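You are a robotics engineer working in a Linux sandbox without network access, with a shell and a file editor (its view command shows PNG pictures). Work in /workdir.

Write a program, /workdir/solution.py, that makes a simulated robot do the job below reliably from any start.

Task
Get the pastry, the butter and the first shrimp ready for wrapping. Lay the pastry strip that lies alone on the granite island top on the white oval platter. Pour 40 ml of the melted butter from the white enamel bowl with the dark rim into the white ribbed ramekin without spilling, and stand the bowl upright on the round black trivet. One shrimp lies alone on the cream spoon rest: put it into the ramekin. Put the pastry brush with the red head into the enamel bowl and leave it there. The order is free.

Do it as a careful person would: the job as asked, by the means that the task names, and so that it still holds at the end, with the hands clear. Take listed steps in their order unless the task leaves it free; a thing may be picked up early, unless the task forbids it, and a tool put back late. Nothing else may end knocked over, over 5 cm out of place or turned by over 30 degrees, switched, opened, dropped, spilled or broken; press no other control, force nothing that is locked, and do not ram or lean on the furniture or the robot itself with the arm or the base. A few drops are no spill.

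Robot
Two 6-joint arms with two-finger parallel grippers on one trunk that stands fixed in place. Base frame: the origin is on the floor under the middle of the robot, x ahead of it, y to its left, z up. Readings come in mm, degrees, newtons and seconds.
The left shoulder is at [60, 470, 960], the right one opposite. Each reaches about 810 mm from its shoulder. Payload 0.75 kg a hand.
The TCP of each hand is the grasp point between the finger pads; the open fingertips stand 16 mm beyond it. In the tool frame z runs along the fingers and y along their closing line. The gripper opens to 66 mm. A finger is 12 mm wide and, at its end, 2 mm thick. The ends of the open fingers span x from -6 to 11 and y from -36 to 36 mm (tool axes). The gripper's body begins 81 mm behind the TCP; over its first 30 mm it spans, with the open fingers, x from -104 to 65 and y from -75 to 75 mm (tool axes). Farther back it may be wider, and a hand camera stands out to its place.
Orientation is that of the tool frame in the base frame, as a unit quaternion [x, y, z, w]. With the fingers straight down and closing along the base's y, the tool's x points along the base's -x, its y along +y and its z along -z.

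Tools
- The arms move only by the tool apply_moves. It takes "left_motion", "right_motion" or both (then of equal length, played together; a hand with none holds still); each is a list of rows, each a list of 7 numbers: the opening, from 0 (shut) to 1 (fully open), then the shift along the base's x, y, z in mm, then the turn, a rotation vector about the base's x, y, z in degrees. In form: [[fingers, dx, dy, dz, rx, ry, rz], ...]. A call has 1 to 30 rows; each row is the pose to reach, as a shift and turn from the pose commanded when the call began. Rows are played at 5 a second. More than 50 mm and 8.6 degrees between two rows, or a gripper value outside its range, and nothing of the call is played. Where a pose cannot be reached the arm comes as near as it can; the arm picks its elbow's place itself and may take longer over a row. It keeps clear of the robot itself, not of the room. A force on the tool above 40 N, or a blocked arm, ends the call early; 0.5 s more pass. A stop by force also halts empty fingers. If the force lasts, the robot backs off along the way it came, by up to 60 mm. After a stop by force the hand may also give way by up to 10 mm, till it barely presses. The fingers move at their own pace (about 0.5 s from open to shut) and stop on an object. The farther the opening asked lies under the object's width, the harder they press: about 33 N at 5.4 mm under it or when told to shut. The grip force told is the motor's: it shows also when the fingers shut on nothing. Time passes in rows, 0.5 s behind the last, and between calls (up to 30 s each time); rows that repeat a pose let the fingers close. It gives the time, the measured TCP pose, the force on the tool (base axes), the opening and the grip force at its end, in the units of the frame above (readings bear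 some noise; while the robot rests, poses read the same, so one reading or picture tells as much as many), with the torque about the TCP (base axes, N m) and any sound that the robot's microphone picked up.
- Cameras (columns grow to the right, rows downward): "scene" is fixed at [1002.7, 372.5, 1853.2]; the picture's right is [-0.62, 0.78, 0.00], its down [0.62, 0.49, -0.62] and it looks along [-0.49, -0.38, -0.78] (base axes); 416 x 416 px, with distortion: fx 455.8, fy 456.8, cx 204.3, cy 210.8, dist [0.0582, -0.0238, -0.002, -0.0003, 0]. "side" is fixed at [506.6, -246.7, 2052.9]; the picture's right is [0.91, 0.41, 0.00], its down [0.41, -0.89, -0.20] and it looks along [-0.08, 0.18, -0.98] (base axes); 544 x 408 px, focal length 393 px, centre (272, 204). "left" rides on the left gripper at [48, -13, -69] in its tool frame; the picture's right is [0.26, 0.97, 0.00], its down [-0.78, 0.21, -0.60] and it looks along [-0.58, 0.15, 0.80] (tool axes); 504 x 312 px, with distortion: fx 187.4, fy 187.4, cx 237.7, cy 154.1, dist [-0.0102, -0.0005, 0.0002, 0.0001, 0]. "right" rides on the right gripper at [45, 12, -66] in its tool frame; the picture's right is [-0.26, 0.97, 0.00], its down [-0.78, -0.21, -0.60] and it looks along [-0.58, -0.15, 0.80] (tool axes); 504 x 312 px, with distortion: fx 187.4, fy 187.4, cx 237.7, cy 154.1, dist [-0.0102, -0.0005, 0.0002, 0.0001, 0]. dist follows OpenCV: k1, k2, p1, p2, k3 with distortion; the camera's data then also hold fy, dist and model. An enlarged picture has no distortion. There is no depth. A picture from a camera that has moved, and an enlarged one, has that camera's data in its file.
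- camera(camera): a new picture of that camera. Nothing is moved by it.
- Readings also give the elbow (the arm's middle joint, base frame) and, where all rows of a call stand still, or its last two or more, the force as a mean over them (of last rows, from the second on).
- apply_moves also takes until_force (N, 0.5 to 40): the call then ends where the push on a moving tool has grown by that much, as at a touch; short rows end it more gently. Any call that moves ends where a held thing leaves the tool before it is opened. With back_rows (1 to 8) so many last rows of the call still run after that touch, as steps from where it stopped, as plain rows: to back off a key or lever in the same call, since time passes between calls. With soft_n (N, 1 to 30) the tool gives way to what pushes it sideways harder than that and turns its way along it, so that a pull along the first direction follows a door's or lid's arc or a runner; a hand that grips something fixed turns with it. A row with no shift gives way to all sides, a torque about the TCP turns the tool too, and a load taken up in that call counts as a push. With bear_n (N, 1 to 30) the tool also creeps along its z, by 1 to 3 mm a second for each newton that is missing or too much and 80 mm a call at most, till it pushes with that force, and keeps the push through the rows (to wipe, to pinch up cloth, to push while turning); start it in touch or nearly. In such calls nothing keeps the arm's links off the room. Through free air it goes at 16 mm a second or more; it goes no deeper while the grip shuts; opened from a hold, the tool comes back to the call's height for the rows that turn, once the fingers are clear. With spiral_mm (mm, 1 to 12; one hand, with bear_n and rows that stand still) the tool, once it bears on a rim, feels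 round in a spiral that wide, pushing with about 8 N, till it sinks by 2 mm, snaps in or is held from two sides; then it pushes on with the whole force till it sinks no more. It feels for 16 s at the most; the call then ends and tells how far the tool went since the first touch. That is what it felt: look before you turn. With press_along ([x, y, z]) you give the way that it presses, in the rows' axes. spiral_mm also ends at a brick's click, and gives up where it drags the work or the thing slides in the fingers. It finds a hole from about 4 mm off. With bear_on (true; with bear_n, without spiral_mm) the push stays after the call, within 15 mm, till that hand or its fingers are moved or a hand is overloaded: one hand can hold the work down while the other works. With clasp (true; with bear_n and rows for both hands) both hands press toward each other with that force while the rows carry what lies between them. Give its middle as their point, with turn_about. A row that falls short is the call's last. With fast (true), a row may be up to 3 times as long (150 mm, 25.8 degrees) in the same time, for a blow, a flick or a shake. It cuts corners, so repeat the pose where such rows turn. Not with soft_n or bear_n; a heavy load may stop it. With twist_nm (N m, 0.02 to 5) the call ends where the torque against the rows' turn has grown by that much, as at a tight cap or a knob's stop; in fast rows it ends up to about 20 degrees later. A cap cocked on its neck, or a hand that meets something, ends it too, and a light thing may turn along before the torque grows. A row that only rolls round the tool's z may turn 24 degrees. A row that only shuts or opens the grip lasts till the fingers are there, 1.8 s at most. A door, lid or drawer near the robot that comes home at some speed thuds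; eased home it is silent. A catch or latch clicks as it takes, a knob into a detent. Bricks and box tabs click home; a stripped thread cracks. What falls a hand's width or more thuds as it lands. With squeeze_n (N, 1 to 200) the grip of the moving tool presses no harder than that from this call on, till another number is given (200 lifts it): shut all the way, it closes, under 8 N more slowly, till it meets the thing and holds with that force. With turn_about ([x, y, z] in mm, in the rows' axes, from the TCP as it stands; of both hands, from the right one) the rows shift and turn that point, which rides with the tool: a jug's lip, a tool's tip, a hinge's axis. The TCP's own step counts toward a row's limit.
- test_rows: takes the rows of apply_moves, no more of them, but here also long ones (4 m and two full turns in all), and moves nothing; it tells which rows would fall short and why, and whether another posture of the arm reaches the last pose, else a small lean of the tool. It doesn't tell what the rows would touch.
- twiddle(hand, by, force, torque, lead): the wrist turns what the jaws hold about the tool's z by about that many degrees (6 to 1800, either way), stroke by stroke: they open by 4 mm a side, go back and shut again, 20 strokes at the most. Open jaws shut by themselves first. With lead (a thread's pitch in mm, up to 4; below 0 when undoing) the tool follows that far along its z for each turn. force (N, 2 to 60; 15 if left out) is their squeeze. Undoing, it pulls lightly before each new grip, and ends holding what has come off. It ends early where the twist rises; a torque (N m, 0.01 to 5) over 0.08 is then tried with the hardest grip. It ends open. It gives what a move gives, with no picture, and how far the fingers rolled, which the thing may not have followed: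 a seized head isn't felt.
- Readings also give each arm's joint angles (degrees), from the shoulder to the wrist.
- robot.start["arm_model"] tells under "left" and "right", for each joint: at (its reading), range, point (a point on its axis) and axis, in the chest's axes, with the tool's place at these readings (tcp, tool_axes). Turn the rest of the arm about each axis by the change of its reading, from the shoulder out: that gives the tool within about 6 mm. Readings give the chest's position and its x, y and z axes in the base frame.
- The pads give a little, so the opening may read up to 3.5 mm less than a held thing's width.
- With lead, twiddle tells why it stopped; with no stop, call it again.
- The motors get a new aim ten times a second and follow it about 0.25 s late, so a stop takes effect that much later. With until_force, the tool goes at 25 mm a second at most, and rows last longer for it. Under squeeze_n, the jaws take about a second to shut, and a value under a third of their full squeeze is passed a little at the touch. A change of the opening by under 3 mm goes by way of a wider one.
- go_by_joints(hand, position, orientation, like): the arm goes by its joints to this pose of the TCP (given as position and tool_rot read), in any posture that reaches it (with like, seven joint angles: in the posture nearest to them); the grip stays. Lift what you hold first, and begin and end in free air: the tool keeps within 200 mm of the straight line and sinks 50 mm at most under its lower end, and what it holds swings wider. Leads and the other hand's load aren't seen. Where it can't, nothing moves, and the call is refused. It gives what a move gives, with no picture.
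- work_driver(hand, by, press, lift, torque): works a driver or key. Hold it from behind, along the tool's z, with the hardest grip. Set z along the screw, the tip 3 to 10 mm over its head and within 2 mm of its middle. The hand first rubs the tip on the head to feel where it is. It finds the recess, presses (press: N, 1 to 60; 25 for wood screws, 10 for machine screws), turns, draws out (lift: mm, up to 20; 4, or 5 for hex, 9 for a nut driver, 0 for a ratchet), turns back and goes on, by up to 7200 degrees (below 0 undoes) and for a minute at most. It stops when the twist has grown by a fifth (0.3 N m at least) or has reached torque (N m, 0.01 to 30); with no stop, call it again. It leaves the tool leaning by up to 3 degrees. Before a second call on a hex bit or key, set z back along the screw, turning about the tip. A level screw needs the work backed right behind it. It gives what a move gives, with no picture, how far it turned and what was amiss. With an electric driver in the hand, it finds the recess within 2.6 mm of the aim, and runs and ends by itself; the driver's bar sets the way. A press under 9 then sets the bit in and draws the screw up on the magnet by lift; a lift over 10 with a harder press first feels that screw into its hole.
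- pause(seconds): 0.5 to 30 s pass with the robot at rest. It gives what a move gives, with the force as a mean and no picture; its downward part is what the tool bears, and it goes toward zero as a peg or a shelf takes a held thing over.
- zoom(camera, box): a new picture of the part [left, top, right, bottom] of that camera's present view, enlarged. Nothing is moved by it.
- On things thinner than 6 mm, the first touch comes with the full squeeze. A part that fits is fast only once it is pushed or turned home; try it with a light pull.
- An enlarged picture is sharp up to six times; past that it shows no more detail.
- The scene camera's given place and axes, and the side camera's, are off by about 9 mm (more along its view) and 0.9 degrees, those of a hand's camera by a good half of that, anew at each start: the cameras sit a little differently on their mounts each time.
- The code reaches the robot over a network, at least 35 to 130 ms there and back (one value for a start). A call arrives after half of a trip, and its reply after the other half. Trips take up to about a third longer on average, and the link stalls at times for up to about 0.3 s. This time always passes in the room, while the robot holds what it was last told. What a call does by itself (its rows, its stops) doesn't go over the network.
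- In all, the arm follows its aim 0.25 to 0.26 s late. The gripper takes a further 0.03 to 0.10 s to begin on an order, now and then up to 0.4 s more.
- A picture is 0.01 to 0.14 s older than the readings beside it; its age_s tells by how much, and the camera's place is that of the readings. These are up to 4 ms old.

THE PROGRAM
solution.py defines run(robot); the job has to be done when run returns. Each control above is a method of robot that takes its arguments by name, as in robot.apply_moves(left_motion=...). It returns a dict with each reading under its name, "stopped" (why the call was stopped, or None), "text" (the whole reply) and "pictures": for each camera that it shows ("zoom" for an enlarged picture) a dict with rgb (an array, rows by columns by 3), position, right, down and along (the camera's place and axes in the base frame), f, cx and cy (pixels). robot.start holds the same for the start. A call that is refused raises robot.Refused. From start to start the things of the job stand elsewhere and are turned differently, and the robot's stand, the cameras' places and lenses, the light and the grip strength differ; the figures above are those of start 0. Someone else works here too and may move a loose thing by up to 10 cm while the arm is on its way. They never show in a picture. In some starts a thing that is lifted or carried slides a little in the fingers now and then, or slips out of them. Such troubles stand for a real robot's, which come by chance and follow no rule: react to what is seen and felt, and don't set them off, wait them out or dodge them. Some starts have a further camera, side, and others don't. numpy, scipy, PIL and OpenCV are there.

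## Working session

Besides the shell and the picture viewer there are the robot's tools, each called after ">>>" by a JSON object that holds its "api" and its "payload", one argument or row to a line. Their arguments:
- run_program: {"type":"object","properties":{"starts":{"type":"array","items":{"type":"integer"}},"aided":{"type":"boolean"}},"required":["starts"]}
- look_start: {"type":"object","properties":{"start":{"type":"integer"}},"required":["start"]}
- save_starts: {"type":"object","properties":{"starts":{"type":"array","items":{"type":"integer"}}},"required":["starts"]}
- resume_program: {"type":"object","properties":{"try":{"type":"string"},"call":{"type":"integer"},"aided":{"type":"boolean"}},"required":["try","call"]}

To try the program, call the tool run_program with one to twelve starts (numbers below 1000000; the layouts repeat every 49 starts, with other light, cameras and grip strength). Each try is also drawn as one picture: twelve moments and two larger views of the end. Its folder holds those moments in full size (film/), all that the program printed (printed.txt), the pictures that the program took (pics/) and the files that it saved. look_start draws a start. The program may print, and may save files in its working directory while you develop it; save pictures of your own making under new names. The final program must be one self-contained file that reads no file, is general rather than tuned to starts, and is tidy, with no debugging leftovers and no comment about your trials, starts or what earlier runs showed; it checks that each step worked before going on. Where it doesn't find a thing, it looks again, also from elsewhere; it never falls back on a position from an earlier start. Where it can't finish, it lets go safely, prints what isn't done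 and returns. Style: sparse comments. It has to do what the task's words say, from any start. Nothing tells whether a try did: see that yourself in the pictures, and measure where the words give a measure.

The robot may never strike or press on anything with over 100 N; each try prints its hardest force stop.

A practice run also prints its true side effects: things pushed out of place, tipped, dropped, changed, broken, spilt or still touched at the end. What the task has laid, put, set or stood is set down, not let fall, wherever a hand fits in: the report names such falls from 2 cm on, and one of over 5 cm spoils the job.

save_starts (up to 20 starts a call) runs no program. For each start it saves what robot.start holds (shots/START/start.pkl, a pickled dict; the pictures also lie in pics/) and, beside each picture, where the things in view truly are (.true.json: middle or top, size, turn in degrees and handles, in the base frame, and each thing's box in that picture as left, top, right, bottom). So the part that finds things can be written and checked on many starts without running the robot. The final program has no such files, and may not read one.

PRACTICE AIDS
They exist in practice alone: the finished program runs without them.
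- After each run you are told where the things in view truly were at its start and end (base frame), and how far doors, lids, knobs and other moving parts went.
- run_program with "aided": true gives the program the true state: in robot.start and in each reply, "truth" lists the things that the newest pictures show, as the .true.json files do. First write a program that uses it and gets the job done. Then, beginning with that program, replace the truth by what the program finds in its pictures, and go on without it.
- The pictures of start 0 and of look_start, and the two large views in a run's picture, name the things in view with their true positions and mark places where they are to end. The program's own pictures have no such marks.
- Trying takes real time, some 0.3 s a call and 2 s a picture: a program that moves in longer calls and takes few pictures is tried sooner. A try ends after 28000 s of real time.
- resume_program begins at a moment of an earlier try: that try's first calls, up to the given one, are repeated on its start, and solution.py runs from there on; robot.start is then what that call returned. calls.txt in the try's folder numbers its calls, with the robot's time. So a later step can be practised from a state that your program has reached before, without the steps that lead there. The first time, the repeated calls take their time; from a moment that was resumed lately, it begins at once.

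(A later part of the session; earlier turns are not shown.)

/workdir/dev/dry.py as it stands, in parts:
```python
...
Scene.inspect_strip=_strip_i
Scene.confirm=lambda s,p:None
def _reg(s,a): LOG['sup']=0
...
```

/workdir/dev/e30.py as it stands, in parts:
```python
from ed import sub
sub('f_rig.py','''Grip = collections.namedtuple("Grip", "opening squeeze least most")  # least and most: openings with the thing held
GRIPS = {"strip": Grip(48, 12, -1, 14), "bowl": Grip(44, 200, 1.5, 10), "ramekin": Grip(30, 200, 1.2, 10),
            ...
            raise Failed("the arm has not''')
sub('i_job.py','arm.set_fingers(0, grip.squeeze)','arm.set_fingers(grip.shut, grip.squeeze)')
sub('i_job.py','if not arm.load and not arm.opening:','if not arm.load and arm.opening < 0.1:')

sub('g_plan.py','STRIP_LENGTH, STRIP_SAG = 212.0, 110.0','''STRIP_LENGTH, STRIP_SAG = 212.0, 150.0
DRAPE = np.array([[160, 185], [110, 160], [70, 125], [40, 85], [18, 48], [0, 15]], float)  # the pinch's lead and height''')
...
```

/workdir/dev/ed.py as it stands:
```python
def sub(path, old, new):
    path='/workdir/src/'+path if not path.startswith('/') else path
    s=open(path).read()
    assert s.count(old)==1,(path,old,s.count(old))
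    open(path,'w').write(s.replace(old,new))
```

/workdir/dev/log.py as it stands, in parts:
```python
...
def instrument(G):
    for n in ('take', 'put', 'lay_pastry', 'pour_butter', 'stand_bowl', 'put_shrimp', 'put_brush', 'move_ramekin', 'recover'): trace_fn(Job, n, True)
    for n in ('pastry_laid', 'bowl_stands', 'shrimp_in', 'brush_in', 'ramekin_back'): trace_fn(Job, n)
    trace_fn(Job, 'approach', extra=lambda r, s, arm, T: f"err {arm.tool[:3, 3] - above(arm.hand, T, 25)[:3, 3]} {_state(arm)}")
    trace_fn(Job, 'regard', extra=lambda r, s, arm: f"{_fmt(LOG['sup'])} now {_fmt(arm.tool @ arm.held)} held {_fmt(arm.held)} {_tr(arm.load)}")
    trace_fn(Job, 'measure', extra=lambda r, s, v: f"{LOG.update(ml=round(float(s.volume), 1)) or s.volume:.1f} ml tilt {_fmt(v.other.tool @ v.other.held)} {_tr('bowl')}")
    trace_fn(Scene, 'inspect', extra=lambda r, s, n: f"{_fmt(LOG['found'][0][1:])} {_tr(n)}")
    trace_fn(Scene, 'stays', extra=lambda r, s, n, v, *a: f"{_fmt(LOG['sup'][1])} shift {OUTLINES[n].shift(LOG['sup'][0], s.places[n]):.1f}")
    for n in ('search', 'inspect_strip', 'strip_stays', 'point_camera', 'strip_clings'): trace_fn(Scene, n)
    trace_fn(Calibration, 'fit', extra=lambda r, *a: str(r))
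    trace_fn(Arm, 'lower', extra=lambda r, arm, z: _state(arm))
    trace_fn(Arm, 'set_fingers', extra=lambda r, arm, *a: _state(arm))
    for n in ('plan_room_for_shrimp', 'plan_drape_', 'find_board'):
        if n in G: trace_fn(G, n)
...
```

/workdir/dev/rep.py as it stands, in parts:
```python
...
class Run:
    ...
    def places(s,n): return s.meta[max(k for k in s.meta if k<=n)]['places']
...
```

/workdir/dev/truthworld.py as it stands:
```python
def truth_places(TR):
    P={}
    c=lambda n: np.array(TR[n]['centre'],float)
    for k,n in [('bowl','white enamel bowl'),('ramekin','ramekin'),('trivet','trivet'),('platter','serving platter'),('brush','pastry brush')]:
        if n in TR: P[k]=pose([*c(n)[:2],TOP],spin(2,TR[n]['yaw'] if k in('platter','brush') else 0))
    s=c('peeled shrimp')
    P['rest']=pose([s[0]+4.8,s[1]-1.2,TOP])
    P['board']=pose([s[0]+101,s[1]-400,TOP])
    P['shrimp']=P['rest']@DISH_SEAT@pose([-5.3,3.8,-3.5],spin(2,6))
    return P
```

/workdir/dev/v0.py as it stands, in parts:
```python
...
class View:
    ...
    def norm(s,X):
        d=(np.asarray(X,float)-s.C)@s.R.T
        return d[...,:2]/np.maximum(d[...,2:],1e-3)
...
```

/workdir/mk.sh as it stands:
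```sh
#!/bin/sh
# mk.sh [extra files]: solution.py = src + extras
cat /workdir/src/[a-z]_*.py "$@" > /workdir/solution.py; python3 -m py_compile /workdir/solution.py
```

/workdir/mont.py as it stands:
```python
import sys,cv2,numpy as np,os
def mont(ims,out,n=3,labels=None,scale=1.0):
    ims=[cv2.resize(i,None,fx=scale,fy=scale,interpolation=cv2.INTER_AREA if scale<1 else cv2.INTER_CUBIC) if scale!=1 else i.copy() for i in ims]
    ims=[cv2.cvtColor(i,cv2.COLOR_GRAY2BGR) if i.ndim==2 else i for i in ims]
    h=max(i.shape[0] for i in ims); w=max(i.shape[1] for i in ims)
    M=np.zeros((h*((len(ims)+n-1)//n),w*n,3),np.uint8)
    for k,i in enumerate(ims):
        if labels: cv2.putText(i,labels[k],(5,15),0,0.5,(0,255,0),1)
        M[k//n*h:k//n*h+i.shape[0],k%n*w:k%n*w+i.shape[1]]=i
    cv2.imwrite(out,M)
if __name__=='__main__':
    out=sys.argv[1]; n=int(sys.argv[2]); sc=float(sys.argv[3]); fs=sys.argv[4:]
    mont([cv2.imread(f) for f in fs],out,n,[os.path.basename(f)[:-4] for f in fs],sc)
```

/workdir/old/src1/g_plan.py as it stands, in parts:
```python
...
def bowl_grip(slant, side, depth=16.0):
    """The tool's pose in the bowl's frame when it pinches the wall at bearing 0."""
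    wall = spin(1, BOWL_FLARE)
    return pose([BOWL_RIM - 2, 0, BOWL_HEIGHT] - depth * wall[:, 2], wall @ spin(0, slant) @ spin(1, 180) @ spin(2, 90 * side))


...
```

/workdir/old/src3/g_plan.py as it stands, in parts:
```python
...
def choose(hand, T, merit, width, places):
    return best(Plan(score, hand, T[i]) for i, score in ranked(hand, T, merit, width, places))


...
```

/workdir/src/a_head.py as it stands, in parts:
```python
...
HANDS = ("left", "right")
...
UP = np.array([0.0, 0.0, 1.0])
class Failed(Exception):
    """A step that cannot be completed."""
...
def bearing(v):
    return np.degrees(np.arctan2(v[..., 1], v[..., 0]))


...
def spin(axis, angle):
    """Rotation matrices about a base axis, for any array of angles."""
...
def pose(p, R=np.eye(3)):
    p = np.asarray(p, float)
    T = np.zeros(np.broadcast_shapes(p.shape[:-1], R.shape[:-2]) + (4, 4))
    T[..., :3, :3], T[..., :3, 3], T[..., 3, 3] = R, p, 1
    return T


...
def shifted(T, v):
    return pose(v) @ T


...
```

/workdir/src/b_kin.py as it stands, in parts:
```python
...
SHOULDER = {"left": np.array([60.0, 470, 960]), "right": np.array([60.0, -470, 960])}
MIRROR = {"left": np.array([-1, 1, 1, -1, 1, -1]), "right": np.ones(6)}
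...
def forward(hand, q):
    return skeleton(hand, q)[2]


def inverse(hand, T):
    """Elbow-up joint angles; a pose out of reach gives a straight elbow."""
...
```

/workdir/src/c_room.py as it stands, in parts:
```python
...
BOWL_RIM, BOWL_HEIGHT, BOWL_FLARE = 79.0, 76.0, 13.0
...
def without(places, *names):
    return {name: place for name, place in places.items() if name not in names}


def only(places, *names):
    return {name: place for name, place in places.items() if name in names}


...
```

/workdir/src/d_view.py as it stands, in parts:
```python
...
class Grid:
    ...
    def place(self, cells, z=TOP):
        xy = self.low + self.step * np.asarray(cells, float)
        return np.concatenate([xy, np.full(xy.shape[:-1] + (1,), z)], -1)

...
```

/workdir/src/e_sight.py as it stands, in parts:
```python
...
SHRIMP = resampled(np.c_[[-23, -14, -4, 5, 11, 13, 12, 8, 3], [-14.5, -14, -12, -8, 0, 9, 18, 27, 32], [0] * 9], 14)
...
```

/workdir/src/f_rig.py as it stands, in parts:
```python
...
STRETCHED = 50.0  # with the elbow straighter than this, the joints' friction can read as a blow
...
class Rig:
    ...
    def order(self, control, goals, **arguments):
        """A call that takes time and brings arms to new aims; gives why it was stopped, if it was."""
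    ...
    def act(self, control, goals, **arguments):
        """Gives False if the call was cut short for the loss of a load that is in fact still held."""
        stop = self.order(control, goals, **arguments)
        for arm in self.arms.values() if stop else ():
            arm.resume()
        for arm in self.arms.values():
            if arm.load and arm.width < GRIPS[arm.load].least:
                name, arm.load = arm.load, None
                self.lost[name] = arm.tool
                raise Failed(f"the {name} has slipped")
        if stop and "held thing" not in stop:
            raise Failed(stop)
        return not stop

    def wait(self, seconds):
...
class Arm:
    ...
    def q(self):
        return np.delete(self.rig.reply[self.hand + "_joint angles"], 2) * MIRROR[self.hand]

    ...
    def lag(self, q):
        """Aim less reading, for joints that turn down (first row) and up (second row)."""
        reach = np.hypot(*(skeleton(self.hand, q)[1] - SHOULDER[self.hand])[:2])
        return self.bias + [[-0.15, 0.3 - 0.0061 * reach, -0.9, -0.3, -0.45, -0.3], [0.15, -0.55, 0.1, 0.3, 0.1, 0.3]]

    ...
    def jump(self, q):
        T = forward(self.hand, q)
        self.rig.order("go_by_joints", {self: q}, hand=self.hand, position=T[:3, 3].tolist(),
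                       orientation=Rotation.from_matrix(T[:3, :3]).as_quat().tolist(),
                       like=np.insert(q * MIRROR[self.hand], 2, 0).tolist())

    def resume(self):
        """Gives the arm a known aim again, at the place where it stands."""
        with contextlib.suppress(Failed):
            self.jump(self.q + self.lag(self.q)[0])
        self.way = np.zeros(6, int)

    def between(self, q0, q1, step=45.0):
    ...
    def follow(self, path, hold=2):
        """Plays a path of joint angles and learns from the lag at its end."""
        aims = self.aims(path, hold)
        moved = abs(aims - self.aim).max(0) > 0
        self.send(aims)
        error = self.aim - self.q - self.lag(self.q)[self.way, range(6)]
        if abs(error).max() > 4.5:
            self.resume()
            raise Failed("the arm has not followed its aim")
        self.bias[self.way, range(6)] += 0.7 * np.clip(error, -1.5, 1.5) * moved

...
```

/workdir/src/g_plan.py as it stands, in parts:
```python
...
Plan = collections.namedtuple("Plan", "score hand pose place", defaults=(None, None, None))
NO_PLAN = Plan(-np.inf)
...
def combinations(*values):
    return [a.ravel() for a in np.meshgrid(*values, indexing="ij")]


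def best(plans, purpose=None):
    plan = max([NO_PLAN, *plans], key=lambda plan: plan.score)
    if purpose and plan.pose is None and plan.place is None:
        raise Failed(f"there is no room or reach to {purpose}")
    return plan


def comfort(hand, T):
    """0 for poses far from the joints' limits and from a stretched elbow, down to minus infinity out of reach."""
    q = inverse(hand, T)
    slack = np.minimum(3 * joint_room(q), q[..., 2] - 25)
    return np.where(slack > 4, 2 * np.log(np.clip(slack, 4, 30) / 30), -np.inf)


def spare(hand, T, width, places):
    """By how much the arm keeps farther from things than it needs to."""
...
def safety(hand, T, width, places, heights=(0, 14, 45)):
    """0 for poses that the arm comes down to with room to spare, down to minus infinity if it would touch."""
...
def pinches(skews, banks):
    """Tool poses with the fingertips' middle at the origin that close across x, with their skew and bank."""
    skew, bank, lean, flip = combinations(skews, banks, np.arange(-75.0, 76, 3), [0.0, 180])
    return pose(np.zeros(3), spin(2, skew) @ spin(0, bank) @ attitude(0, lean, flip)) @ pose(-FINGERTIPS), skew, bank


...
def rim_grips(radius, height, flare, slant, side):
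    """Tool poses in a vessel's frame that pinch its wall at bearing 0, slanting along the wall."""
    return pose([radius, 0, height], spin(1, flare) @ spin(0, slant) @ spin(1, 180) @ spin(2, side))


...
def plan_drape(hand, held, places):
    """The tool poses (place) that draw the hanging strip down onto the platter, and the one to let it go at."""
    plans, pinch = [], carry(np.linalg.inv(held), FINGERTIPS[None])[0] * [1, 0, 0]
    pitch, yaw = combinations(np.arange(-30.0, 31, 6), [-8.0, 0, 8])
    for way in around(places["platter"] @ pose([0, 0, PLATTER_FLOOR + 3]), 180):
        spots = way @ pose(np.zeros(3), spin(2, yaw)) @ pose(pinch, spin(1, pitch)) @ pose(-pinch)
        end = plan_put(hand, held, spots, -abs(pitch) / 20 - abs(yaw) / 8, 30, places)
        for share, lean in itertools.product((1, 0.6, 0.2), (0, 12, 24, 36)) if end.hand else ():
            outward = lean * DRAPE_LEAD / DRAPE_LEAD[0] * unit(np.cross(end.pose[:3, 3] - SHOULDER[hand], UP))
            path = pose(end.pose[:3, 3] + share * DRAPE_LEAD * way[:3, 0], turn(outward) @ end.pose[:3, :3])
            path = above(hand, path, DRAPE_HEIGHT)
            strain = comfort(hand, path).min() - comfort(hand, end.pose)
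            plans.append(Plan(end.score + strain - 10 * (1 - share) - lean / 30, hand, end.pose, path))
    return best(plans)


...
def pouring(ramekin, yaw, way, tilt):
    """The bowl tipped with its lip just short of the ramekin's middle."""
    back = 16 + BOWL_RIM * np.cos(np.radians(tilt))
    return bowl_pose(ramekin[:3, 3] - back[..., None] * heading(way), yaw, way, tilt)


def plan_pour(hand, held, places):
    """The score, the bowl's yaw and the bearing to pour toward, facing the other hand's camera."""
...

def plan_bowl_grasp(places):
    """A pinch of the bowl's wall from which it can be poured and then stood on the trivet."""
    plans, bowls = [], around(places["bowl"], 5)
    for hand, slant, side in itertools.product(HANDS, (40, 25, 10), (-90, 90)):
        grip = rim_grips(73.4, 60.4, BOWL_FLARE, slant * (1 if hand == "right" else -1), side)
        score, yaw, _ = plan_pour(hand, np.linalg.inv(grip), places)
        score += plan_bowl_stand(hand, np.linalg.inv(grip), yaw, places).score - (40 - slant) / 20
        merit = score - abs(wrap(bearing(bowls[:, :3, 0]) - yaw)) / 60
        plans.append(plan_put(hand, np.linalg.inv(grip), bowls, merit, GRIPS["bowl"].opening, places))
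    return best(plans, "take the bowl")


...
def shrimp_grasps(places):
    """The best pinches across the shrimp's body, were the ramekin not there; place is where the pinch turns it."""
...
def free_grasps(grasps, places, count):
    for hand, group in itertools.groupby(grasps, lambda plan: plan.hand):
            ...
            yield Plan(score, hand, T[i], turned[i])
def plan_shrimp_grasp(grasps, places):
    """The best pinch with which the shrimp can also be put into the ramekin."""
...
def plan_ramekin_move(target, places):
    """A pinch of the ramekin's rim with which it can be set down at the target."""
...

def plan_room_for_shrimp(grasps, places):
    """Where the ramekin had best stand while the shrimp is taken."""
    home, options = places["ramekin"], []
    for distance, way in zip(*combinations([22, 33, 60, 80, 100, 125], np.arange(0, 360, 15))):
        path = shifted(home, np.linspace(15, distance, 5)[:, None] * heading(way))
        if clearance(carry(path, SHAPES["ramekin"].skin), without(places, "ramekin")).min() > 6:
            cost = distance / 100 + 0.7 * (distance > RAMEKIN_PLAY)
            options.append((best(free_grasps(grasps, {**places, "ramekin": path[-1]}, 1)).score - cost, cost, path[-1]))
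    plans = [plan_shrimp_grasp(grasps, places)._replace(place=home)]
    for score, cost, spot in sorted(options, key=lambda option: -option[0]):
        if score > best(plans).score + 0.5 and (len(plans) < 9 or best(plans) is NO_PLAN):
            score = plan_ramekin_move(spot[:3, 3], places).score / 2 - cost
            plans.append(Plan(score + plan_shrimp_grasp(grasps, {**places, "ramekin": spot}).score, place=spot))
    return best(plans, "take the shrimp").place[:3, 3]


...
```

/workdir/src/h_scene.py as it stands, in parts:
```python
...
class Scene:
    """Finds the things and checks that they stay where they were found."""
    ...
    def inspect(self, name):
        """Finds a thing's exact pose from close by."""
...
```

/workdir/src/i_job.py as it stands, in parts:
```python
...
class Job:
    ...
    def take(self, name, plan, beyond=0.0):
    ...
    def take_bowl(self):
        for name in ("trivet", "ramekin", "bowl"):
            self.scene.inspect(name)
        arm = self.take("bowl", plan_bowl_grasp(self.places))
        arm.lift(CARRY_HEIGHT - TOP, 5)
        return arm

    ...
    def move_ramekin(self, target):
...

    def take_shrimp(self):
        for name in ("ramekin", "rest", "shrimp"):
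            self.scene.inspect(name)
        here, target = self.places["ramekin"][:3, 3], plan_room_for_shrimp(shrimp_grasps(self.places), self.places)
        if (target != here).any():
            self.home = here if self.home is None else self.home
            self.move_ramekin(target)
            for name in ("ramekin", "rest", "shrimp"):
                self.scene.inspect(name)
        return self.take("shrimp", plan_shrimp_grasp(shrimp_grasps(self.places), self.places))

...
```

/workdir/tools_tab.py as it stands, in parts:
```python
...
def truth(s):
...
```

```bash
cd /workdir/dev; cat ed.py; cat > /tmp/e.py <<'EOF'
from ed import sub
sub('f_rig.py','''        """Gives False if the call was cut short for the loss of a load that is in fact still held."""
        stop = self.order(control, goals, **arguments)
        for arm in self.arms.values() if stop else ():
            arm.resume()
        for arm in self.arms.values():
''','''        """Gives False if the call was cut short for a load that is still held, or by a stretched arm's friction."""
        stop = self.order(control, goals, **arguments) or ""
        friction = "force on the tool" in stop and any(hand in stop and self.arms[hand].q[2] < STRETCHED for hand in HANDS)
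        if stop:
            self.resume()
        for arm in self.arms.values():
''')
sub('f_rig.py','''        if stop and "held thing" not in stop:
            raise Failed(stop)
        return not stop
''','''        if stop and not friction and "held thing" not in stop:
            raise Failed(stop)
        return not stop

    def resume(self):
        """Gives the arms known aims again, at the places where they stand."""
        for _ in range(5):
            if not any(arm.resume() for arm in self.arms.values()):
                break
''')
sub('f_rig.py','''        T = forward(self.hand, q)
        self.rig.order("go_by_joints", {self: q}, hand=self.hand, position=T[:3, 3].tolist(),
                       orientation=Rotation.from_matrix(T[:3, :3]).as_quat().tolist(),
                       like=np.insert(q * MIRROR[self.hand], 2, 0).tolist())

    def resume(self):
        """Gives the arm a known aim again, at the place where it stands."""
        with contextlib.suppress(Failed):
            self.jump(self.q + self.lag(self.q)[0])
        self.way = np.zeros(6, int)
''','''        """Goes by the joints; gives why it was stopped, if it was."""
        T = forward(self.hand, q)
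        return self.rig.order("go_by_joints", {self: q}, hand=self.hand, position=T[:3, 3].tolist(),
                              orientation=Rotation.from_matrix(T[:3, :3]).as_quat().tolist(),
                              like=np.insert(q * MIRROR[self.hand], 2, 0).tolist())

    def resume(self):
        self.way = np.zeros(6, int)
        with contextlib.suppress(Failed):
            return self.jump(self.q + self.lag(self.q)[0])
''')
sub('f_rig.py','''            self.resume()
            raise Failed("the arm has not followed its aim")''','''            self.rig.resume()
            raise Failed("the arm has not followed its aim")''')
sub('g_plan.py','''def plan_room_for_shrimp(grasps, places):
    """Where the ramekin had best stand while the shrimp is taken."""
    home, options = places["ramekin"], []
''','''def plan_room(places, rough, fine):
    """Where the ramekin had best stand for an act; rough and fine give that act's plan for a set of places."""
    home, options = places["ramekin"], []
''')
sub('g_plan.py','''            options.append((best(free_grasps(grasps, {**places, "ramekin": path[-1]}, 1)).score - cost, cost, path[-1]))
    plans = [plan_shrimp_grasp(grasps, places)._replace(place=home)]
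''','''            options.append((rough({**places, "ramekin": path[-1]}).score - cost, cost, path[-1]))
    plans = [Plan(fine(places).score, place=home)]
''')
sub('g_plan.py','''            plans.append(Plan(score + plan_shrimp_grasp(grasps, {**places, "ramekin": spot}).score, place=spot))
    return best(plans, "take the shrimp").place[:3, 3]
''','''            plans.append(Plan(score + fine({**places, "ramekin": spot}).score, place=spot))
    return max(plans, key=lambda plan: plan.score).place[:3, 3]


def room_for_shrimp(places):
    grasps = shrimp_grasps(places)
    return plan_room(places, lambda moved: best(free_grasps(grasps, moved, 1)), lambda moved: plan_shrimp_grasp(grasps, moved))


def room_for_pouring(places):
    if plan_bowl_grasp(places).score > -4:
        return places["ramekin"][:3, 3]
    hand = min(HANDS, key=lambda hand: np.linalg.norm(places["bowl"][:3, 3] - SHOULDER[hand]))
    held = np.linalg.inv(bowl_grip(hand, 35, 90))
    return plan_room(places, lambda moved: Plan(plan_pour(hand, held, moved)[0]), plan_bowl_grasp)
''')
sub('g_plan.py','''def plan_bowl_grasp(places):''','''def bowl_grip(hand, slant, side):
    return rim_grips(73.4, 60.4, BOWL_FLARE, slant * (1 if hand == "right" else -1), side)


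def plan_bowl_grasp(places):''')
sub('g_plan.py','''        grip = rim_grips(73.4, 60.4, BOWL_FLARE, slant * (1 if hand == "right" else -1), side)
        score, yaw''','''        grip = bowl_grip(hand, slant, side)
        score, yaw''')
sub('g_plan.py','''    return best(plans, "take the bowl")''','''    return best(plans)''')
sub('i_job.py','''        for name in ("trivet", "ramekin", "bowl"):
            self.scene.inspect(name)
        arm = self.take("bowl"''','''        self.make_room(room_for_pouring, "trivet", "ramekin", "bowl")
        arm = self.take("bowl"''')
sub('i_job.py','''    def take_shrimp(self):
        for name in ("ramekin", "rest", "shrimp"):
            self.scene.inspect(name)
        here, target = self.places["ramekin"][:3, 3], plan_room_for_shrimp(shrimp_grasps(self.places), self.places)
        if (target != here).any():
            self.home = here if self.home is None else self.home
            self.move_ramekin(target)
            for name in ("ramekin", "rest", "shrimp"):
                self.scene.inspect(name)
        return''','''    def make_room(self, choose, *names):
        """Finds the things, and moves the ramekin if another place is chosen for it."""
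        for name in names:
            self.scene.inspect(name)
        here, target = self.places["ramekin"][:3, 3], choose(self.places)
        if (target != here).any():
            self.home = here if self.home is None else self.home
            self.move_ramekin(target)
            for name in names:
                self.scene.inspect(name)

    def take_shrimp(self):
        self.make_room(room_for_shrimp, "ramekin", "rest", "shrimp")
        return''')
EOF
python3 -c "import sys; sys.path.insert(0,'.'); exec(open('/tmp/e.py').read())"; sed -i "s/'plan_room_for_shrimp', 'plan_drape_'/'room_for_shrimp', 'room_for_pouring'/" log.py
cat > b5.py <<'EOF'
exec(open('/workdir/dev/lib.py').read())
from tools_tab import truth
exec(open('/workdir/dev/truthworld.py').read())
np.set_printoptions(precision=0)
def el(p,shift=np.zeros(3)): return -1 if p.pose is None else int(inverse(p.hand,shifted(p.pose,shift))[2])
def mv(t,P):
    d=t-P['ramekin'][:3,3]
    if not d.any(): return 'stay'
    p=plan_ramekin_move(t,P); P['ramekin']=pose(t); return f'move {t[:2]} {p.hand} {p.score:.1f} el {el(p)},{el(p,d)}'
for N in map(int,sys.argv[1:]):
    P=truth_places(truth(N)); S=P.pop('shrimp'); t0=time.time(); home=P['ramekin'][:3,3]
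    a=plan_bowl_grasp(P).score; m=mv(room_for_pouring(P),P); p=plan_bowl_grasp(P)
    held=np.linalg.inv(p.pose)@p.place; s,yaw,way=plan_pour(p.hand,held,P); q=inverse(p.hand,pouring(P['ramekin'],yaw,way,np.array([25.,45]))@np.linalg.inv(held))[:,2]
    out=f'{N} {home[:2]} bowl {a:.1f} {m} -> {p.score:.1f} el {q} {time.time()-t0:.0f}s'
    if not os.environ.get('POUR'):
        P['bowl']=P['trivet']@pose([0,0,18]); P['shrimp']=S; m=mv(room_for_shrimp(P),P); p=plan_shrimp_grasp(shrimp_grasps(P),P)
        out+=f'\n     shrimp {m} -> {p.hand} {p.score:.1f} at {p.pose[:2,3]-S[:2,3]} el {el(p)}'; P.pop('shrimp')
        if np.linalg.norm(P['ramekin'][:3,3]-home)>40: out+=' back '+mv(home,P)
    print(out,flush=True)
EOF
(python3 b5.py 0 6 25 > /tmp/o1 &  python3 b5.py 20 33 35 45 > /tmp/o2; wait; cat /tmp/o1 /tmp/o2)
```

```text
def sub(path, old, new):
    path='/workdir/src/'+path if not path.startswith('/') else path
    s=open(path).read()
    assert s.count(old)==1,(path,old,s.count(old))
    open(path,'w').write(s.replace(old,new))
0 [600.   0.] bowl -9.7 move [577. -23.] right -6.0 el 44,61 -> -1.3 el [54. 67.] 20s
     shrimp stay -> left -18.2 at [-1. 23.] el 29
6 [600. -50.] bowl -1.4 stay -> -1.4 el [55. 66.] 3s
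     shrimp move [ 600. -175.] right -3.9 el 47,74 -> right -5.7 at [ -9. -17.] el 35 back move [600. -50.] right -3.9 el 74,47
25 [600. -50.] bowl -1.4 stay -> -1.4 el [55. 66.] 3s
     shrimp move [503. -76.] right -3.8 el 49,84 -> right -5.3 at [ -9. -17.] el 35 back move [600. -50.] right -3.8 el 84,49
20 [600.   0.] bowl -9.7 move [568.  -9.] left -6.0 el 44,54 -> -1.4 el [55. 63.] 19s
     shrimp move [499.  31.] left -4.7 el 40,75 -> left -12.1 at [-17.  -9.] el 30 back move [600.   0.] left -6.0 el 84,44
33 [600. -50.] bowl -1.4 stay -> -1.4 el [55. 66.] 3s
     shrimp move [ 600. -175.] right -4.3 el 43,70 -> right -6.0 at [ -9. -17.] el 35 back move [600. -50.] right -4.3 el 70,43
35 [600. -50.] bowl -1.4 stay -> -1.4 el [55. 66.] 3s
     shrimp move [ 600. -175.] right -3.9 el 47,74 -> right -5.7 at [ -9. -17.] el 35 back move [600. -50.] right -3.9 el 74,47
45 [600. -50.] bowl -1.4 stay -> -1.4 el [55. 66.] 4s
     shrimp move [ 600. -175.] right -3.9 el 47,74 -> right -5.3 at [ -9. -17.] el 35 back move [600. -50.] right -4.0 el 74,47
```

```bash
cd /workdir/dev; cat > b6.py <<'EOF'
exec(open('/workdir/dev/lib.py').read())
from tools_tab import truth
exec(open('/workdir/dev/truthworld.py').read())
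np.set_printoptions(precision=0)
for N in map(int,sys.argv[1:]):
    P=truth_places(truth(N)); P['bowl']=P['trivet']@pose([0,0,18]); places=P
    grips, skew, bank = pinches(np.arange(-32, 33, 8.0), np.arange(-24, 25, 8.0))
    i, depth = combinations(range(1, 12), [4.0, 2.0, 0.0])
    upright = spin(2, bearing(np.gradient(SHRIMP, axis=0))[i])
    spots = places["shrimp"] @ pose(SHRIMP[i], upright) @ pose(-depth[:, None] * UP)
    T = (spots[:, None] @ grips).reshape(-1, 4, 4)
    merit = -((skew / 21) ** 2 + (bank / 21) ** 2 + (0.15 * (4 - depth) ** 2 + 0.07 * (i - 5.5) ** 2)[:, None]).ravel()
    for hand in HANDS:
        c=comfort(hand,T); ok=np.flatnonzero(np.isfinite(c)); print(N,hand,len(ok))
        if not len(ok): continue
        s=safety(hand,T[ok],30,without(P,'shrimp','ramekin')); q=inverse(hand,T[ok])
        for lo,hi in ((29,31),(31,33),(33,36),(36,40),(40,45),(45,90)):
            m=np.flatnonzero((q[:,2]>=lo)&(q[:,2]<hi)&np.isfinite(s))
            if len(m):
                j=m[(merit[ok]+s)[m].argmax()]; k=ok[j]; g=k%len(grips); sp=k//len(grips)
                who={n:round(float(spare(hand,T[k][None],30,only(P,n))[0]),1) for n in ('rest','platter','board','bowl')}
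                print(f'  el {q[j,2]:.0f} merit {merit[k]:.1f} safety {s[j]:.1f} comf {c[k]:.1f} i {i[sp]} depth {depth[sp]} skew {skew[g]} bank {bank[g]} lean {180-np.degrees(np.arccos(T[k][2,2])):.0f}/{bearing(T[k][:3,2]):.0f}',who,'table',round(float(spare(hand,T[k][None],30,{})[0]),1))
EOF
python3 b6.py 0 6
```

```text
0 left 9548
  el 31 merit -5.3 safety -2.5 comf -3.3 i 3 depth 0.0 skew -32.0 bank -8.0 lean 61/-15 {'rest': 0.8, 'platter': 0.8, 'board': 0.8, 'bowl': 0.8} table 0.8
  el 32 merit -4.7 safety -5.5 comf -2.9 i 2 depth 0.0 skew -24.0 bank -8.0 lean 62/-14 {'rest': -0.9, 'platter': -0.8, 'board': -0.8, 'bowl': -0.8} table -0.8
  el 34 merit -6.2 safety -7.1 comf -2.4 i 2 depth 0.0 skew -32.0 bank -16.0 lean 56/-28 {'rest': -1.5, 'platter': 1.1, 'board': 12.1, 'bowl': 12.1} table 12.1
  el 39 merit -5.7 safety -7.1 comf -1.6 i 2 depth 0.0 skew -32.0 bank -8.0 lean 61/-20 {'rest': -1.5, 'platter': -0.2, 'board': -0.2, 'bowl': -0.2} table -0.2
0 right 3095
6 left 2827
6 right 14651
  el 29 merit -0.6 safety -1.8 comf -3.9 i 5 depth 2.0 skew 0.0 bank 0.0 lean 58/35 {'rest': 4.5, 'platter': 5.9, 'board': 5.9, 'bowl': 2.0} table 5.9
  el 32 merit -0.8 safety -2.0 comf -3.0 i 5 depth 2.0 skew 8.0 bank 0.0 lean 59/42 {'rest': 3.0, 'platter': 3.1, 'board': 3.1, 'bowl': 1.6} table 3.1
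  el 35 merit -1.3 safety -0.8 comf -2.2 i 4 depth 2.0 skew 16.0 bank 0.0 lean 58/35 {'rest': 4.5, 'platter': 4.7, 'board': 4.7, 'bowl': 3.5} table 4.7
  el 37 merit -3.9 safety -0.6 comf -1.9 i 4 depth 0.0 skew 24.0 bank 0.0 lean 59/43 {'rest': 3.8, 'platter': 3.8, 'board': 3.8, 'bowl': 3.8} table 3.8
  el 41 merit -3.4 safety -2.7 comf -1.3 i 3 depth 0.0 skew 16.0 bank 0.0 lean 59/30 {'rest': 2.4, 'platter': 3.3, 'board': 3.3, 'bowl': 0.5} table 3.3
```

```bash
cd /workdir/dev; cat > /tmp/e.py <<'EOF'
from ed import sub
sub('g_plan.py','''    for score, cost, spot in sorted(options, key=lambda option: -option[0]):
        if score > best(plans).score + 0.5 and (len(plans) < 9 or best(plans) is NO_PLAN):
            score = plan_ramekin_move(spot[:3, 3], places).score / 2 - cost
            plans.append(Plan(score + fine({**places, "ramekin": spot}).score, place=spot))
''','''    for bound, cost, spot in sorted(options, key=lambda option: -option[0]):
        needed = best(plans).score + 0.5
        if bound > needed and (len(plans) < 9 or needed == -np.inf):
            score = fine({**places, "ramekin": spot}).score - cost
            if score > needed:
                plans.append(Plan(score + plan_ramekin_move(spot[:3, 3], places).score / 2, place=spot))
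''')
EOF
python3 -c "import sys; sys.path.insert(0,'.'); exec(open('/tmp/e.py').read())"; sed -i "s/    print(out,flush=True)/    print(out,f'{time.time()-t0:.0f}s',flush=True)/" b5.py; (python3 b5.py 0 6 25 1 3 > /tmp/o1 &  python3 b5.py 20 5 2 11 4 > /tmp/o2; wait; cat /tmp/o1 /tmp/o2)
```

```text
0 [600.   0.] bowl -9.7 move [577. -23.] right -6.0 el 44,61 -> -1.3 el [54. 67.] 21s
     shrimp move [506.  47.] left -5.9 el 40,83 -> left -12.2 at [-17.  -9.] el 30 back move [600.   0.] left -6.0 el 85,44 39s
6 [600. -50.] bowl -1.4 stay -> -1.4 el [55. 66.] 3s
     shrimp move [ 600. -175.] right -3.9 el 47,74 -> right -5.7 at [ -9. -17.] el 35 back move [600. -50.] right -3.9 el 74,47 17s
25 [600. -50.] bowl -1.4 stay -> -1.4 el [55. 66.] 2s
     shrimp move [503. -76.] right -3.8 el 49,84 -> right -5.3 at [ -9. -17.] el 35 back move [600. -50.] right -3.8 el 84,49 26s
1 [500.   0.] bowl -1.0 stay -> -1.0 el [55. 68.] 3s
     shrimp stay -> left -4.8 at [ 7. 14.] el 50 54s
3 [550. -50.] bowl -1.1 stay -> -1.1 el [55. 67.] 3s
     shrimp move [ 550. -150.] right -2.3 el 47,71 -> right -2.7 at [-10. -16.] el 55 back move [550. -50.] right -2.3 el 71,47 29s
20 [600.   0.] bowl -9.7 move [568.  -9.] left -6.0 el 44,54 -> -1.4 el [55. 63.] 22s
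     shrimp move [499.  31.] left -4.7 el 40,75 -> left -12.1 at [-17.  -9.] el 30 back move [600.   0.] left -6.0 el 84,44 40s
5 [550.   0.] bowl -1.3 stay -> -1.3 el [57. 68.] 3s
     shrimp move [ 518. -121.] right -3.5 el 51,88 -> right -4.3 at [ -9. -17.] el 41 back move [550.   0.] right -3.7 el 88,51 34s
2 [500. -50.] bowl -1.0 stay -> -1.0 el [68. 80.] 3s
     shrimp move [484. -79.] right -1.2 el 50,64 -> right -2.9 at [ -6. -13.] el 43 66s
11 [ 550. -100.] bowl -1.1 stay -> -1.1 el [63. 79.] 3s
     shrimp move [493. -43.] right -1.2 el 52,55 -> right -2.3 at [  1. -10.] el 54 back move [ 550. -100.] right -1.2 el 55,52 39s
4 [ 500. -100.] bowl -1.1 stay -> -1.1 el [78. 90.] 3s
     shrimp move [ 491. -132.] right -0.6 el 57,67 -> right -1.7 at [ -1. -11.] el 58 47s
```

```bash
cd /workdir/dev; cat > /tmp/e.py <<'EOF'
from ed import sub
sub('g_plan.py','''        needed = best(plans).score + 0.5
        if bound > needed and (len(plans) < 9 or needed == -np.inf):
            score = fine({**places, "ramekin": spot}).score - cost
            if score > needed:
''','''        if bound > best(plans).score + 0.5 and (len(plans) < 9 or best(plans) is NO_PLAN):
            score = fine({**places, "ramekin": spot}).score - cost
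            if np.isfinite(score):
''')
EOF
python3 -c "import sys; sys.path.insert(0,'.'); exec(open('/tmp/e.py').read())"; (python3 b5.py 0 1 3 > /tmp/o1 &  python3 b5.py 20 5 2 11 > /tmp/o2; wait; cat /tmp/o1 /tmp/o2); (POUR=1 python3 b5.py $(seq 1 2 48) > /tmp/o1 &  POUR=1 python3 b5.py $(seq 2 2 48) > /tmp/o2; wait; cat /tmp/o1 /tmp/o2 | awk '{print $0}' | sort -k5 | grep -v "bowl -1\.[0-4] stay" )
```

```text
0 [600.   0.] bowl -9.7 move [577. -23.] right -6.0 el 44,61 -> -1.3 el [54. 67.] 16s
     shrimp move [506.  47.] left -5.9 el 40,83 -> left -12.2 at [-17.  -9.] el 30 back move [600.   0.] left -6.0 el 85,44 24s
1 [500.   0.] bowl -1.0 stay -> -1.0 el [55. 68.] 3s
     shrimp stay -> left -4.8 at [ 7. 14.] el 50 37s
3 [550. -50.] bowl -1.1 stay -> -1.1 el [55. 67.] 3s
     shrimp move [ 550. -150.] right -2.3 el 47,71 -> right -2.7 at [-10. -16.] el 55 back move [550. -50.] right -2.3 el 71,47 25s
20 [600.   0.] bowl -9.7 move [568.  -9.] left -6.0 el 44,54 -> -1.4 el [55. 63.] 16s
     shrimp move [499.  31.] left -4.7 el 40,75 -> left -12.1 at [-17.  -9.] el 30 back move [600.   0.] left -6.0 el 84,44 27s
5 [550.   0.] bowl -1.3 stay -> -1.3 el [57. 68.] 3s
     shrimp move [ 518. -121.] right -3.5 el 51,88 -> right -4.3 at [ -9. -17.] el 41 back move [550.   0.] right -3.7 el 88,51 35s
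2 [500. -50.] bowl -1.0 stay -> -1.0 el [68. 80.] 3s
     shrimp move [484. -79.] right -1.2 el 50,64 -> right -2.9 at [ -6. -13.] el 43 39s
11 [ 550. -100.] bowl -1.1 stay -> -1.1 el [63. 79.] 3s
     shrimp move [493. -43.] right -1.2 el 52,55 -> right -2.3 at [  1. -10.] el 54 back move [ 550. -100.] right -1.2 el 55,52 20s
20 [600.   0.] bowl -9.7 move [568.  -9.] left -6.0 el 44,54 -> -1.4 el [55. 63.] 17s 17s
```

```bash
cd /workdir; ./mk.sh dev/log.py; awk 'length>125{print FILENAME": "FNR": "length}' src/*.py; timeout 500 python3 dev/dry.py 0 | tail -5; grep -E "LIMIT|JUMP|TILT|GAP|FAILED" /tmp/dev.txt dev.txt 2>/dev/null | head
```

```text
src/g_plan.py: 281: 127
Not done: lay the pastry on the platter (it does not stay in place).
t 920.500000000001 calls 687 fails [] ml 38.9
920.500000000001 687
dev.txt:[454 588.5]    TILT 53.064239233058714
dev.txt:[458 594.7]    TILT 43.206766166137676
```

```bash
cd /workdir/dev; cat > /tmp/e.py <<'EOF'
from ed import sub
sub('g_plan.py','''    return plan_room(places, lambda moved: best(free_grasps(grasps, moved, 1)), lambda moved: plan_shrimp_grasp(grasps, moved))''',
'''    return plan_room(places, lambda moved: best(free_grasps(grasps, moved, 1)),
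                     lambda moved: plan_shrimp_grasp(grasps, moved))''')
sub('/workdir/dev/dry.py','Scene.confirm=lambda s,p:None','Scene.confirm=lambda s,p:None; Scene.strip_stays=lambda *a:True; Scene.strip_clings=lambda *a:False')
EOF
python3 -c "import sys; sys.path.insert(0,'.'); exec(open('/tmp/e.py').read())"; cd ..; ./mk.sh dev/log.py
```

```text
(no output)
```

>>> {"api": "run_program", "payload": {
  "starts": [980,1015,49,69,147,167],
  "aided": true
}}

```text
start 980: the program ran to its end; ended at 1032 s after 859 calls; force stops 0; side effects: none; picture: runs/036_start980/film.png
truly, at the start (base frame, mm): kataifi pastry strip middle [578.0, 101.0, 919.0]; serving platter middle [610.0, 250.0, 928.0], turned -90.0 degrees; white enamel bowl middle [661.0, -208.0, 953.0], turned -174.0 degrees; ramekin middle [600.0, 0.0, 937.0], turned -90.0 degrees; trivet middle [425.0, -72.0, 923.0], turned -90.0 degrees; peeled shrimp middle [684.0, 33.0, 932.0]; pastry brush middle [589.0, -378.0, 920.0], turned 171.0 degrees
truly, at the end (base frame, mm): kataifi pastry strip middle [598.0, 258.0, 926.0]; serving platter middle [610.0, 250.0, 928.0], turned -90.0 degrees; white enamel bowl middle [427.0, -74.0, 971.0], turned -171.0 degrees; ramekin middle [599.0, 3.0, 937.0], turned -75.0 degrees; trivet middle [425.0, -72.0, 923.0], turned -90.0 degrees; peeled shrimp middle [599.0, -1.0, 930.0]; pastry brush middle [450.0, -21.0, 1002.0], turned -111.0 degrees
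t 1031.6 calls 859 fails ['123 clings top 933.0', '129 clings top 933.0', '135 clings top 933.0', "478 take: something is in the hand's way", '696 inspect: the shrimp cannot be found'] ml 41.6

start 1015: the program ran to its end; ended at 783 s after 610 calls; force stops 0; side effects: none; picture: runs/036_start1015/film.png
truly, at the start (base frame, mm): kataifi pastry strip middle [578.0, 51.0, 919.0]; serving platter middle [610.0, 200.0, 928.0], turned -90.0 degrees; white enamel bowl middle [590.0, -200.0, 953.0], turned -90.0 degrees; ramekin middle [600.0, -50.0, 937.0], turned -90.0 degrees; trivet middle [425.0, -122.0, 923.0], turned -90.0 degrees; peeled shrimp middle [684.0, -17.0, 932.0]; pastry brush middle [558.0, -349.0, 920.0], turned 0.0 degrees
truly, at the end (base frame, mm): kataifi pastry strip middle [605.0, 201.0, 926.0]; serving platter middle [610.0, 200.0, 928.0], turned -90.0 degrees; white enamel bowl middle [424.0, -124.0, 971.0], turned -99.0 degrees; ramekin middle [606.0, -46.0, 937.0], turned -106.0 degrees; trivet middle [425.0, -122.0, 923.0], turned -90.0 degrees; peeled shrimp middle [618.0, -45.0, 930.0]; pastry brush middle [414.0, -69.0, 1001.0], turned -80.0 degrees
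t 782.8 calls 610 fails ['515 approach: the brush has moved'] ml 41.1

start 49: the program ran to its end; ended at 767 s after 650 calls; force stops 0; side effects: none; picture: runs/036_start49/film.png
truly, at the start (base frame, mm): kataifi pastry strip middle [578.0, 101.0, 919.0]; serving platter middle [610.0, 250.0, 928.0], turned -90.0 degrees; white enamel bowl middle [661.0, -208.0, 953.0], turned -174.0 degrees; ramekin middle [600.0, 0.0, 937.0], turned -90.0 degrees; trivet middle [425.0, -72.0, 923.0], turned -90.0 degrees; peeled shrimp middle [684.0, 33.0, 932.0]; pastry brush middle [589.0, -378.0, 920.0], turned 171.0 degrees
truly, at the end (base frame, mm): kataifi pastry strip middle [605.0, 262.0, 926.0]; serving platter middle [610.0, 250.0, 928.0], turned -90.0 degrees; white enamel bowl middle [427.0, -70.0, 971.0], turned 180.0 degrees; ramekin middle [602.0, 3.0, 937.0], turned -78.0 degrees; trivet middle [425.0, -72.0, 923.0], turned -90.0 degrees; peeled shrimp middle [604.0, -1.0, 930.0]; pastry brush middle [448.0, -21.0, 1000.0], turned -111.0 degrees
t 766.8 calls 650 fails ['116 clings top 933.0', '122 clings top 933.0'] ml 41.6

start 69: the program ran to its end; ended at 992 s after 839 calls; force stops 0; side effects: ramekin was pushed out of place; picture: runs/036_start69/film.png
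truly, at the start (base frame, mm): kataifi pastry strip middle [578.0, 101.0, 919.0]; serving platter middle [610.0, 250.0, 928.0], turned -90.0 degrees; white enamel bowl middle [623.0, -143.0, 953.0], turned 175.0 degrees; ramekin middle [600.0, 0.0, 937.0], turned -90.0 degrees; trivet middle [429.0, -101.0, 923.0], turned 89.0 degrees; peeled shrimp middle [684.0, 33.0, 932.0]; pastry brush middle [479.0, -301.0, 920.0], turned 18.0 degrees
truly, at the end (base frame, mm): kataifi pastry strip middle [604.0, 253.0, 927.0]; serving platter middle [610.0, 250.0, 928.0], turned -90.0 degrees; white enamel bowl middle [436.0, -100.0, 971.0], turned 175.0 degrees; ramekin middle [589.0, 2.0, 937.0], turned -57.0 degrees; trivet middle [429.0, -101.0, 923.0], turned 89.0 degrees; peeled shrimp middle [599.0, 3.0, 930.0]; pastry brush middle [445.0, -45.0, 1001.0], turned -98.0 degrees
t 992.0 calls 839 fails ['418 take: there is no room or reach to take the shrimp', '541 take: the fingers missed the shrimp', '736 move_ramekin: the ramekin has slipped'] ml 138.6

start 147: the program ran to its end; ended at 832 s after 672 calls; force stops 0; side effects: none; picture: runs/036_start147/film.png
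truly, at the start (base frame, mm): kataifi pastry strip middle [578.0, 101.0, 919.0]; serving platter middle [610.0, 250.0, 928.0], turned -90.0 degrees; white enamel bowl middle [661.0, -208.0, 953.0], turned -174.0 degrees; ramekin middle [600.0, 0.0, 937.0], turned -90.0 degrees; trivet middle [425.0, -72.0, 923.0], turned -90.0 degrees; peeled shrimp middle [684.0, 33.0, 932.0]; pastry brush middle [589.0, -378.0, 920.0], turned 171.0 degrees
truly, at the end (base frame, mm): kataifi pastry strip middle [603.0, 256.0, 926.0]; serving platter middle [610.0, 250.0, 928.0], turned -90.0 degrees; white enamel bowl middle [428.0, -72.0, 971.0], turned -172.0 degrees; ramekin middle [601.0, 0.0, 937.0], turned -74.0 degrees; trivet middle [425.0, -72.0, 923.0], turned -90.0 degrees; peeled shrimp middle [600.0, -6.0, 931.0]; pastry brush middle [464.0, -30.0, 1001.0], turned -131.0 degrees
t 831.9 calls 672 fails ['572 approach: the brush has moved'] ml 39.2

start 167: the program ran to its end; ended at 929 s after 748 calls; force stops 1, the hardest at 40 N; side effects: spilled 12 ml or g; something was spilt; picture: runs/036_start167/film.png
truly, at the start (base frame, mm): kataifi pastry strip middle [578.0, 101.0, 919.0]; serving platter middle [610.0, 250.0, 928.0], turned -90.0 degrees; white enamel bowl middle [623.0, -143.0, 953.0], turned 175.0 degrees; ramekin middle [600.0, 0.0, 937.0], turned -90.0 degrees; trivet middle [429.0, -101.0, 923.0], turned 89.0 degrees; peeled shrimp middle [684.0, 33.0, 932.0]; pastry brush middle [479.0, -301.0, 920.0], turned 18.0 degrees
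truly, at the end (base frame, mm): kataifi pastry strip middle [606.0, 257.0, 926.0]; serving platter middle [610.0, 252.0, 928.0], turned -90.0 degrees; white enamel bowl middle [430.0, -100.0, 971.0], turned 165.0 degrees; ramekin middle [604.0, -3.0, 937.0], turned -77.0 degrees; trivet middle [429.0, -101.0, 923.0], turned 89.0 degrees; peeled shrimp middle [608.0, -8.0, 930.0]; pastry brush middle [448.0, -55.0, 997.0], turned -110.0 degrees
t 928.9 calls 748 fails ['387 take: the fingers missed the shrimp', '457 move_ramekin: the ramekin has slipped'] ml 40.6
```

```bash
cd /workdir; grep -E "measure\(|regard|FAILED|STOPPED|> (take|move_ram|pour)|inspect\(ramekin|lower\(|set_fingers\(.* 0 " runs/036_start69/dev.txt | awk '{n=substr($0,2,3)+0} n>=150 && n<=345' | sed -e 's/ e\[.*//' -e 's/None (<[^>]*>, /None (/' -e 's/Plan(//' | cut -c1-210
```

```text
[152 197.2]    inspect(ramekin) -> <[600.6  -4.5 914. ] x0 z0/0> (0.92, 1.00) TRUE [600.0, 0.0, 937.0] -90.0 0 
[157 202.2]    > move_ramekin([568.7 -13.1 914. ])
[157 202.2]      > take(ramekin -5.9 right <[569.5  23.8 964.4] x-130 z132/50> | <[600.6  -4.5 914. ] x0 z0/0>))
[181 245.7]        lower(right 964.36) -> 964.23 <[568.6  25.1 964.2] x-130 z132/50> w29.9 q[ 43.  48.  46.  10.  38. -16.]
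[182 247.1]        set_fingers(right 0 200) -> None <[569.5  25.1 965.4] x-129 z132/50> w4.4 q[ 42.  48.  46.  10.  38. -16.]
[193 261.2]      lower(right 959.35) -> 965.32 <[537.3  18.6 965.3] x-129 z131/50> w4.4 q[ 44.  40.  61.   9.  30. -15.]
[206 274.6]    inspect(ramekin) -> <[572.2  -3.3 914. ] x0 z0/0> (0.91, 1.00) TRUE [572.0, 1.0, 937.0] -79.0 0 
[211 279.2]    > take(bowl -2.4 right <[ 610.4 -219.8  974.4] x-21 z138/5> | <[ 623.2 -147.5  914. ] x-100 z0/0>))
[234 310.1]      lower(right 974.40) -> 973.40 <[ 611.3 -218.9  973.4] x-20 z138/5> w43.9 q[  30.   28.   77.  -25.   39. -125.]
[235 311.5]      set_fingers(right 0 200) -> None <[ 611.6 -216.5  975.3] x-21 z138/5> w4.1 q[  30.   28.   76.  -24.   39. -124.]
[241 319.4]    inspect(ramekin) -> <[572.4  -3.1 914. ] x0 z0/0> (0.98, 1.00) TRUE [572.0, 1.0, 937.0] -79.0 0 
[244 319.4]    regard(right) -> None ((0.67, 0.78)) now <[ 623.4 -153.   969.1] x-103 z7/164> held <[-51.1 -48.7  59.9] x82 z139/-26> TRUE [619.0, -147.0, 1009.0] 177.0 6 
[250 329.5]    regard(right) -> None ((0.63, 0.73)) now <[660.2 -79.5 980. ] x-100 z24/137> held <[-51.2 -48.7  58.9] x81 z139/-25> TRUE [648.0, -64.0, 1016.0] -177.0 24 
[254 332.3]    regard(right) -> None ((0.61, 0.72)) now <[666.6 -82.8 992.7] x-105 z30/140> held <[-51.3 -48.9  59.5] x82 z139/-25> TRUE [651.0, -66.0, 1028.0] -178.0 30 
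[255 332.3]    measure(left) -> None 0.0 ml tilt <[666.6 -82.8 992.7] x-105 z30/140> TRUE [651.0, -66.0, 1028.0] -178.0 30 
[258 335.6]    measure(left) -> None 0.0 ml tilt <[666.8 -81.9 997.6] x-104 z34/140> TRUE [649.0, -64.0, 1031.0] -175.0 34 
[261 338.3]    measure(left) -> None 0.0 ml tilt <[667.5 -81.5 999.4] x-105 z36/140> TRUE [649.0, -63.0, 1032.0] -174.0 36 
[264 341.0]    measure(left) -> None 0.0 ml tilt <[667.1 -82.5 998.4] x-105 z38/140> TRUE [648.0, -63.0, 1030.0] -174.0 38 
[267 343.7]    measure(left) -> None 0.0 ml tilt <[ 667.5  -83.9 1001.5] x-106 z40/140> TRUE [648.0, -63.0, 1033.0] -173.0 40 
[270 346.4]    measure(left) -> None 0.0 ml tilt <[ 667.7  -83.2 1005.3] x-107 z41/140> TRUE [647.0, -63.0, 1036.0] -172.0 42 
[273 349.3]    measure(left) -> None 0.0 ml tilt <[668.4 -83.8 997.8] x-107 z44/140> TRUE [647.0, -62.0, 1027.0] -171.0 44 
[276 352.2]    measure(left) -> None 0.0 ml tilt <[ 668.7  -83.8 1003.1] x-108 z46/140> TRUE [648.0, -61.0, 1032.0] -172.0 46 
[279 354.9]    measure(left) -> None 0.0 ml tilt <[ 666.6  -82.8 1005.8] x-108 z47/140> TRUE [646.0, -59.0, 1034.0] -171.0 48 
[282 357.8]    measure(left) -> None 9.6 ml tilt <[ 667.1  -83.6 1002.5] x-110 z49/139> TRUE [646.0, -59.0, 1030.0] -170.0 50 
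[285 360.6]    measure(left) -> None 21.0 ml tilt <[ 667.3  -82.3 1011.2] x-110 z51/140> TRUE [645.0, -58.0, 1037.0] -169.0 52 
[288 363.4]    measure(left) -> None 25.3 ml tilt <[ 667.5  -82.7 1008.7] x-110 z51/140> TRUE [645.0, -58.0, 1035.0] -169.0 52 
[291 366.1]    measure(left) -> None 30.1 ml tilt <[ 667.3  -82.3 1009.1] x-110 z52/140> TRUE [645.0, -58.0, 1035.0] -169.0 53 
[294 368.6]    measure(left) -> None 34.9 ml tilt <[ 667.5  -82.9 1010.1] x-110 z53/140> TRUE [645.0, -58.0, 1035.0] -168.0 53 
[297 371.3]    measure(left) -> None 138.6 ml tilt <[ 666.8  -81.7 1008.9] x-111 z52/140> TRUE [644.0, -57.0, 1034.0] -168.0 53 
[300 374.8]    measure(left) -> None 138.6 ml tilt <[ 668.4  -82.2 1006.9] x-108 z45/141> TRUE [648.0, -60.0, 1036.0] -173.0 45 
[309 385.4]    regard(right) -> None ((0.64, 0.73)) now <[663.8 -79.6 986.1] x-104 z25/141> held <[-50.4 -50.1  61.3] x84 z140/-24> TRUE [650.0, -64.0, 1022.0] -179.0 26 
[333 411.3]      lower(right 987.20) -> 993.84 <[ 424.7 -174.4  993.8] x-18 z140/14> w2.7 q[  48.    4.  108.  -33.   39. -104.]
```

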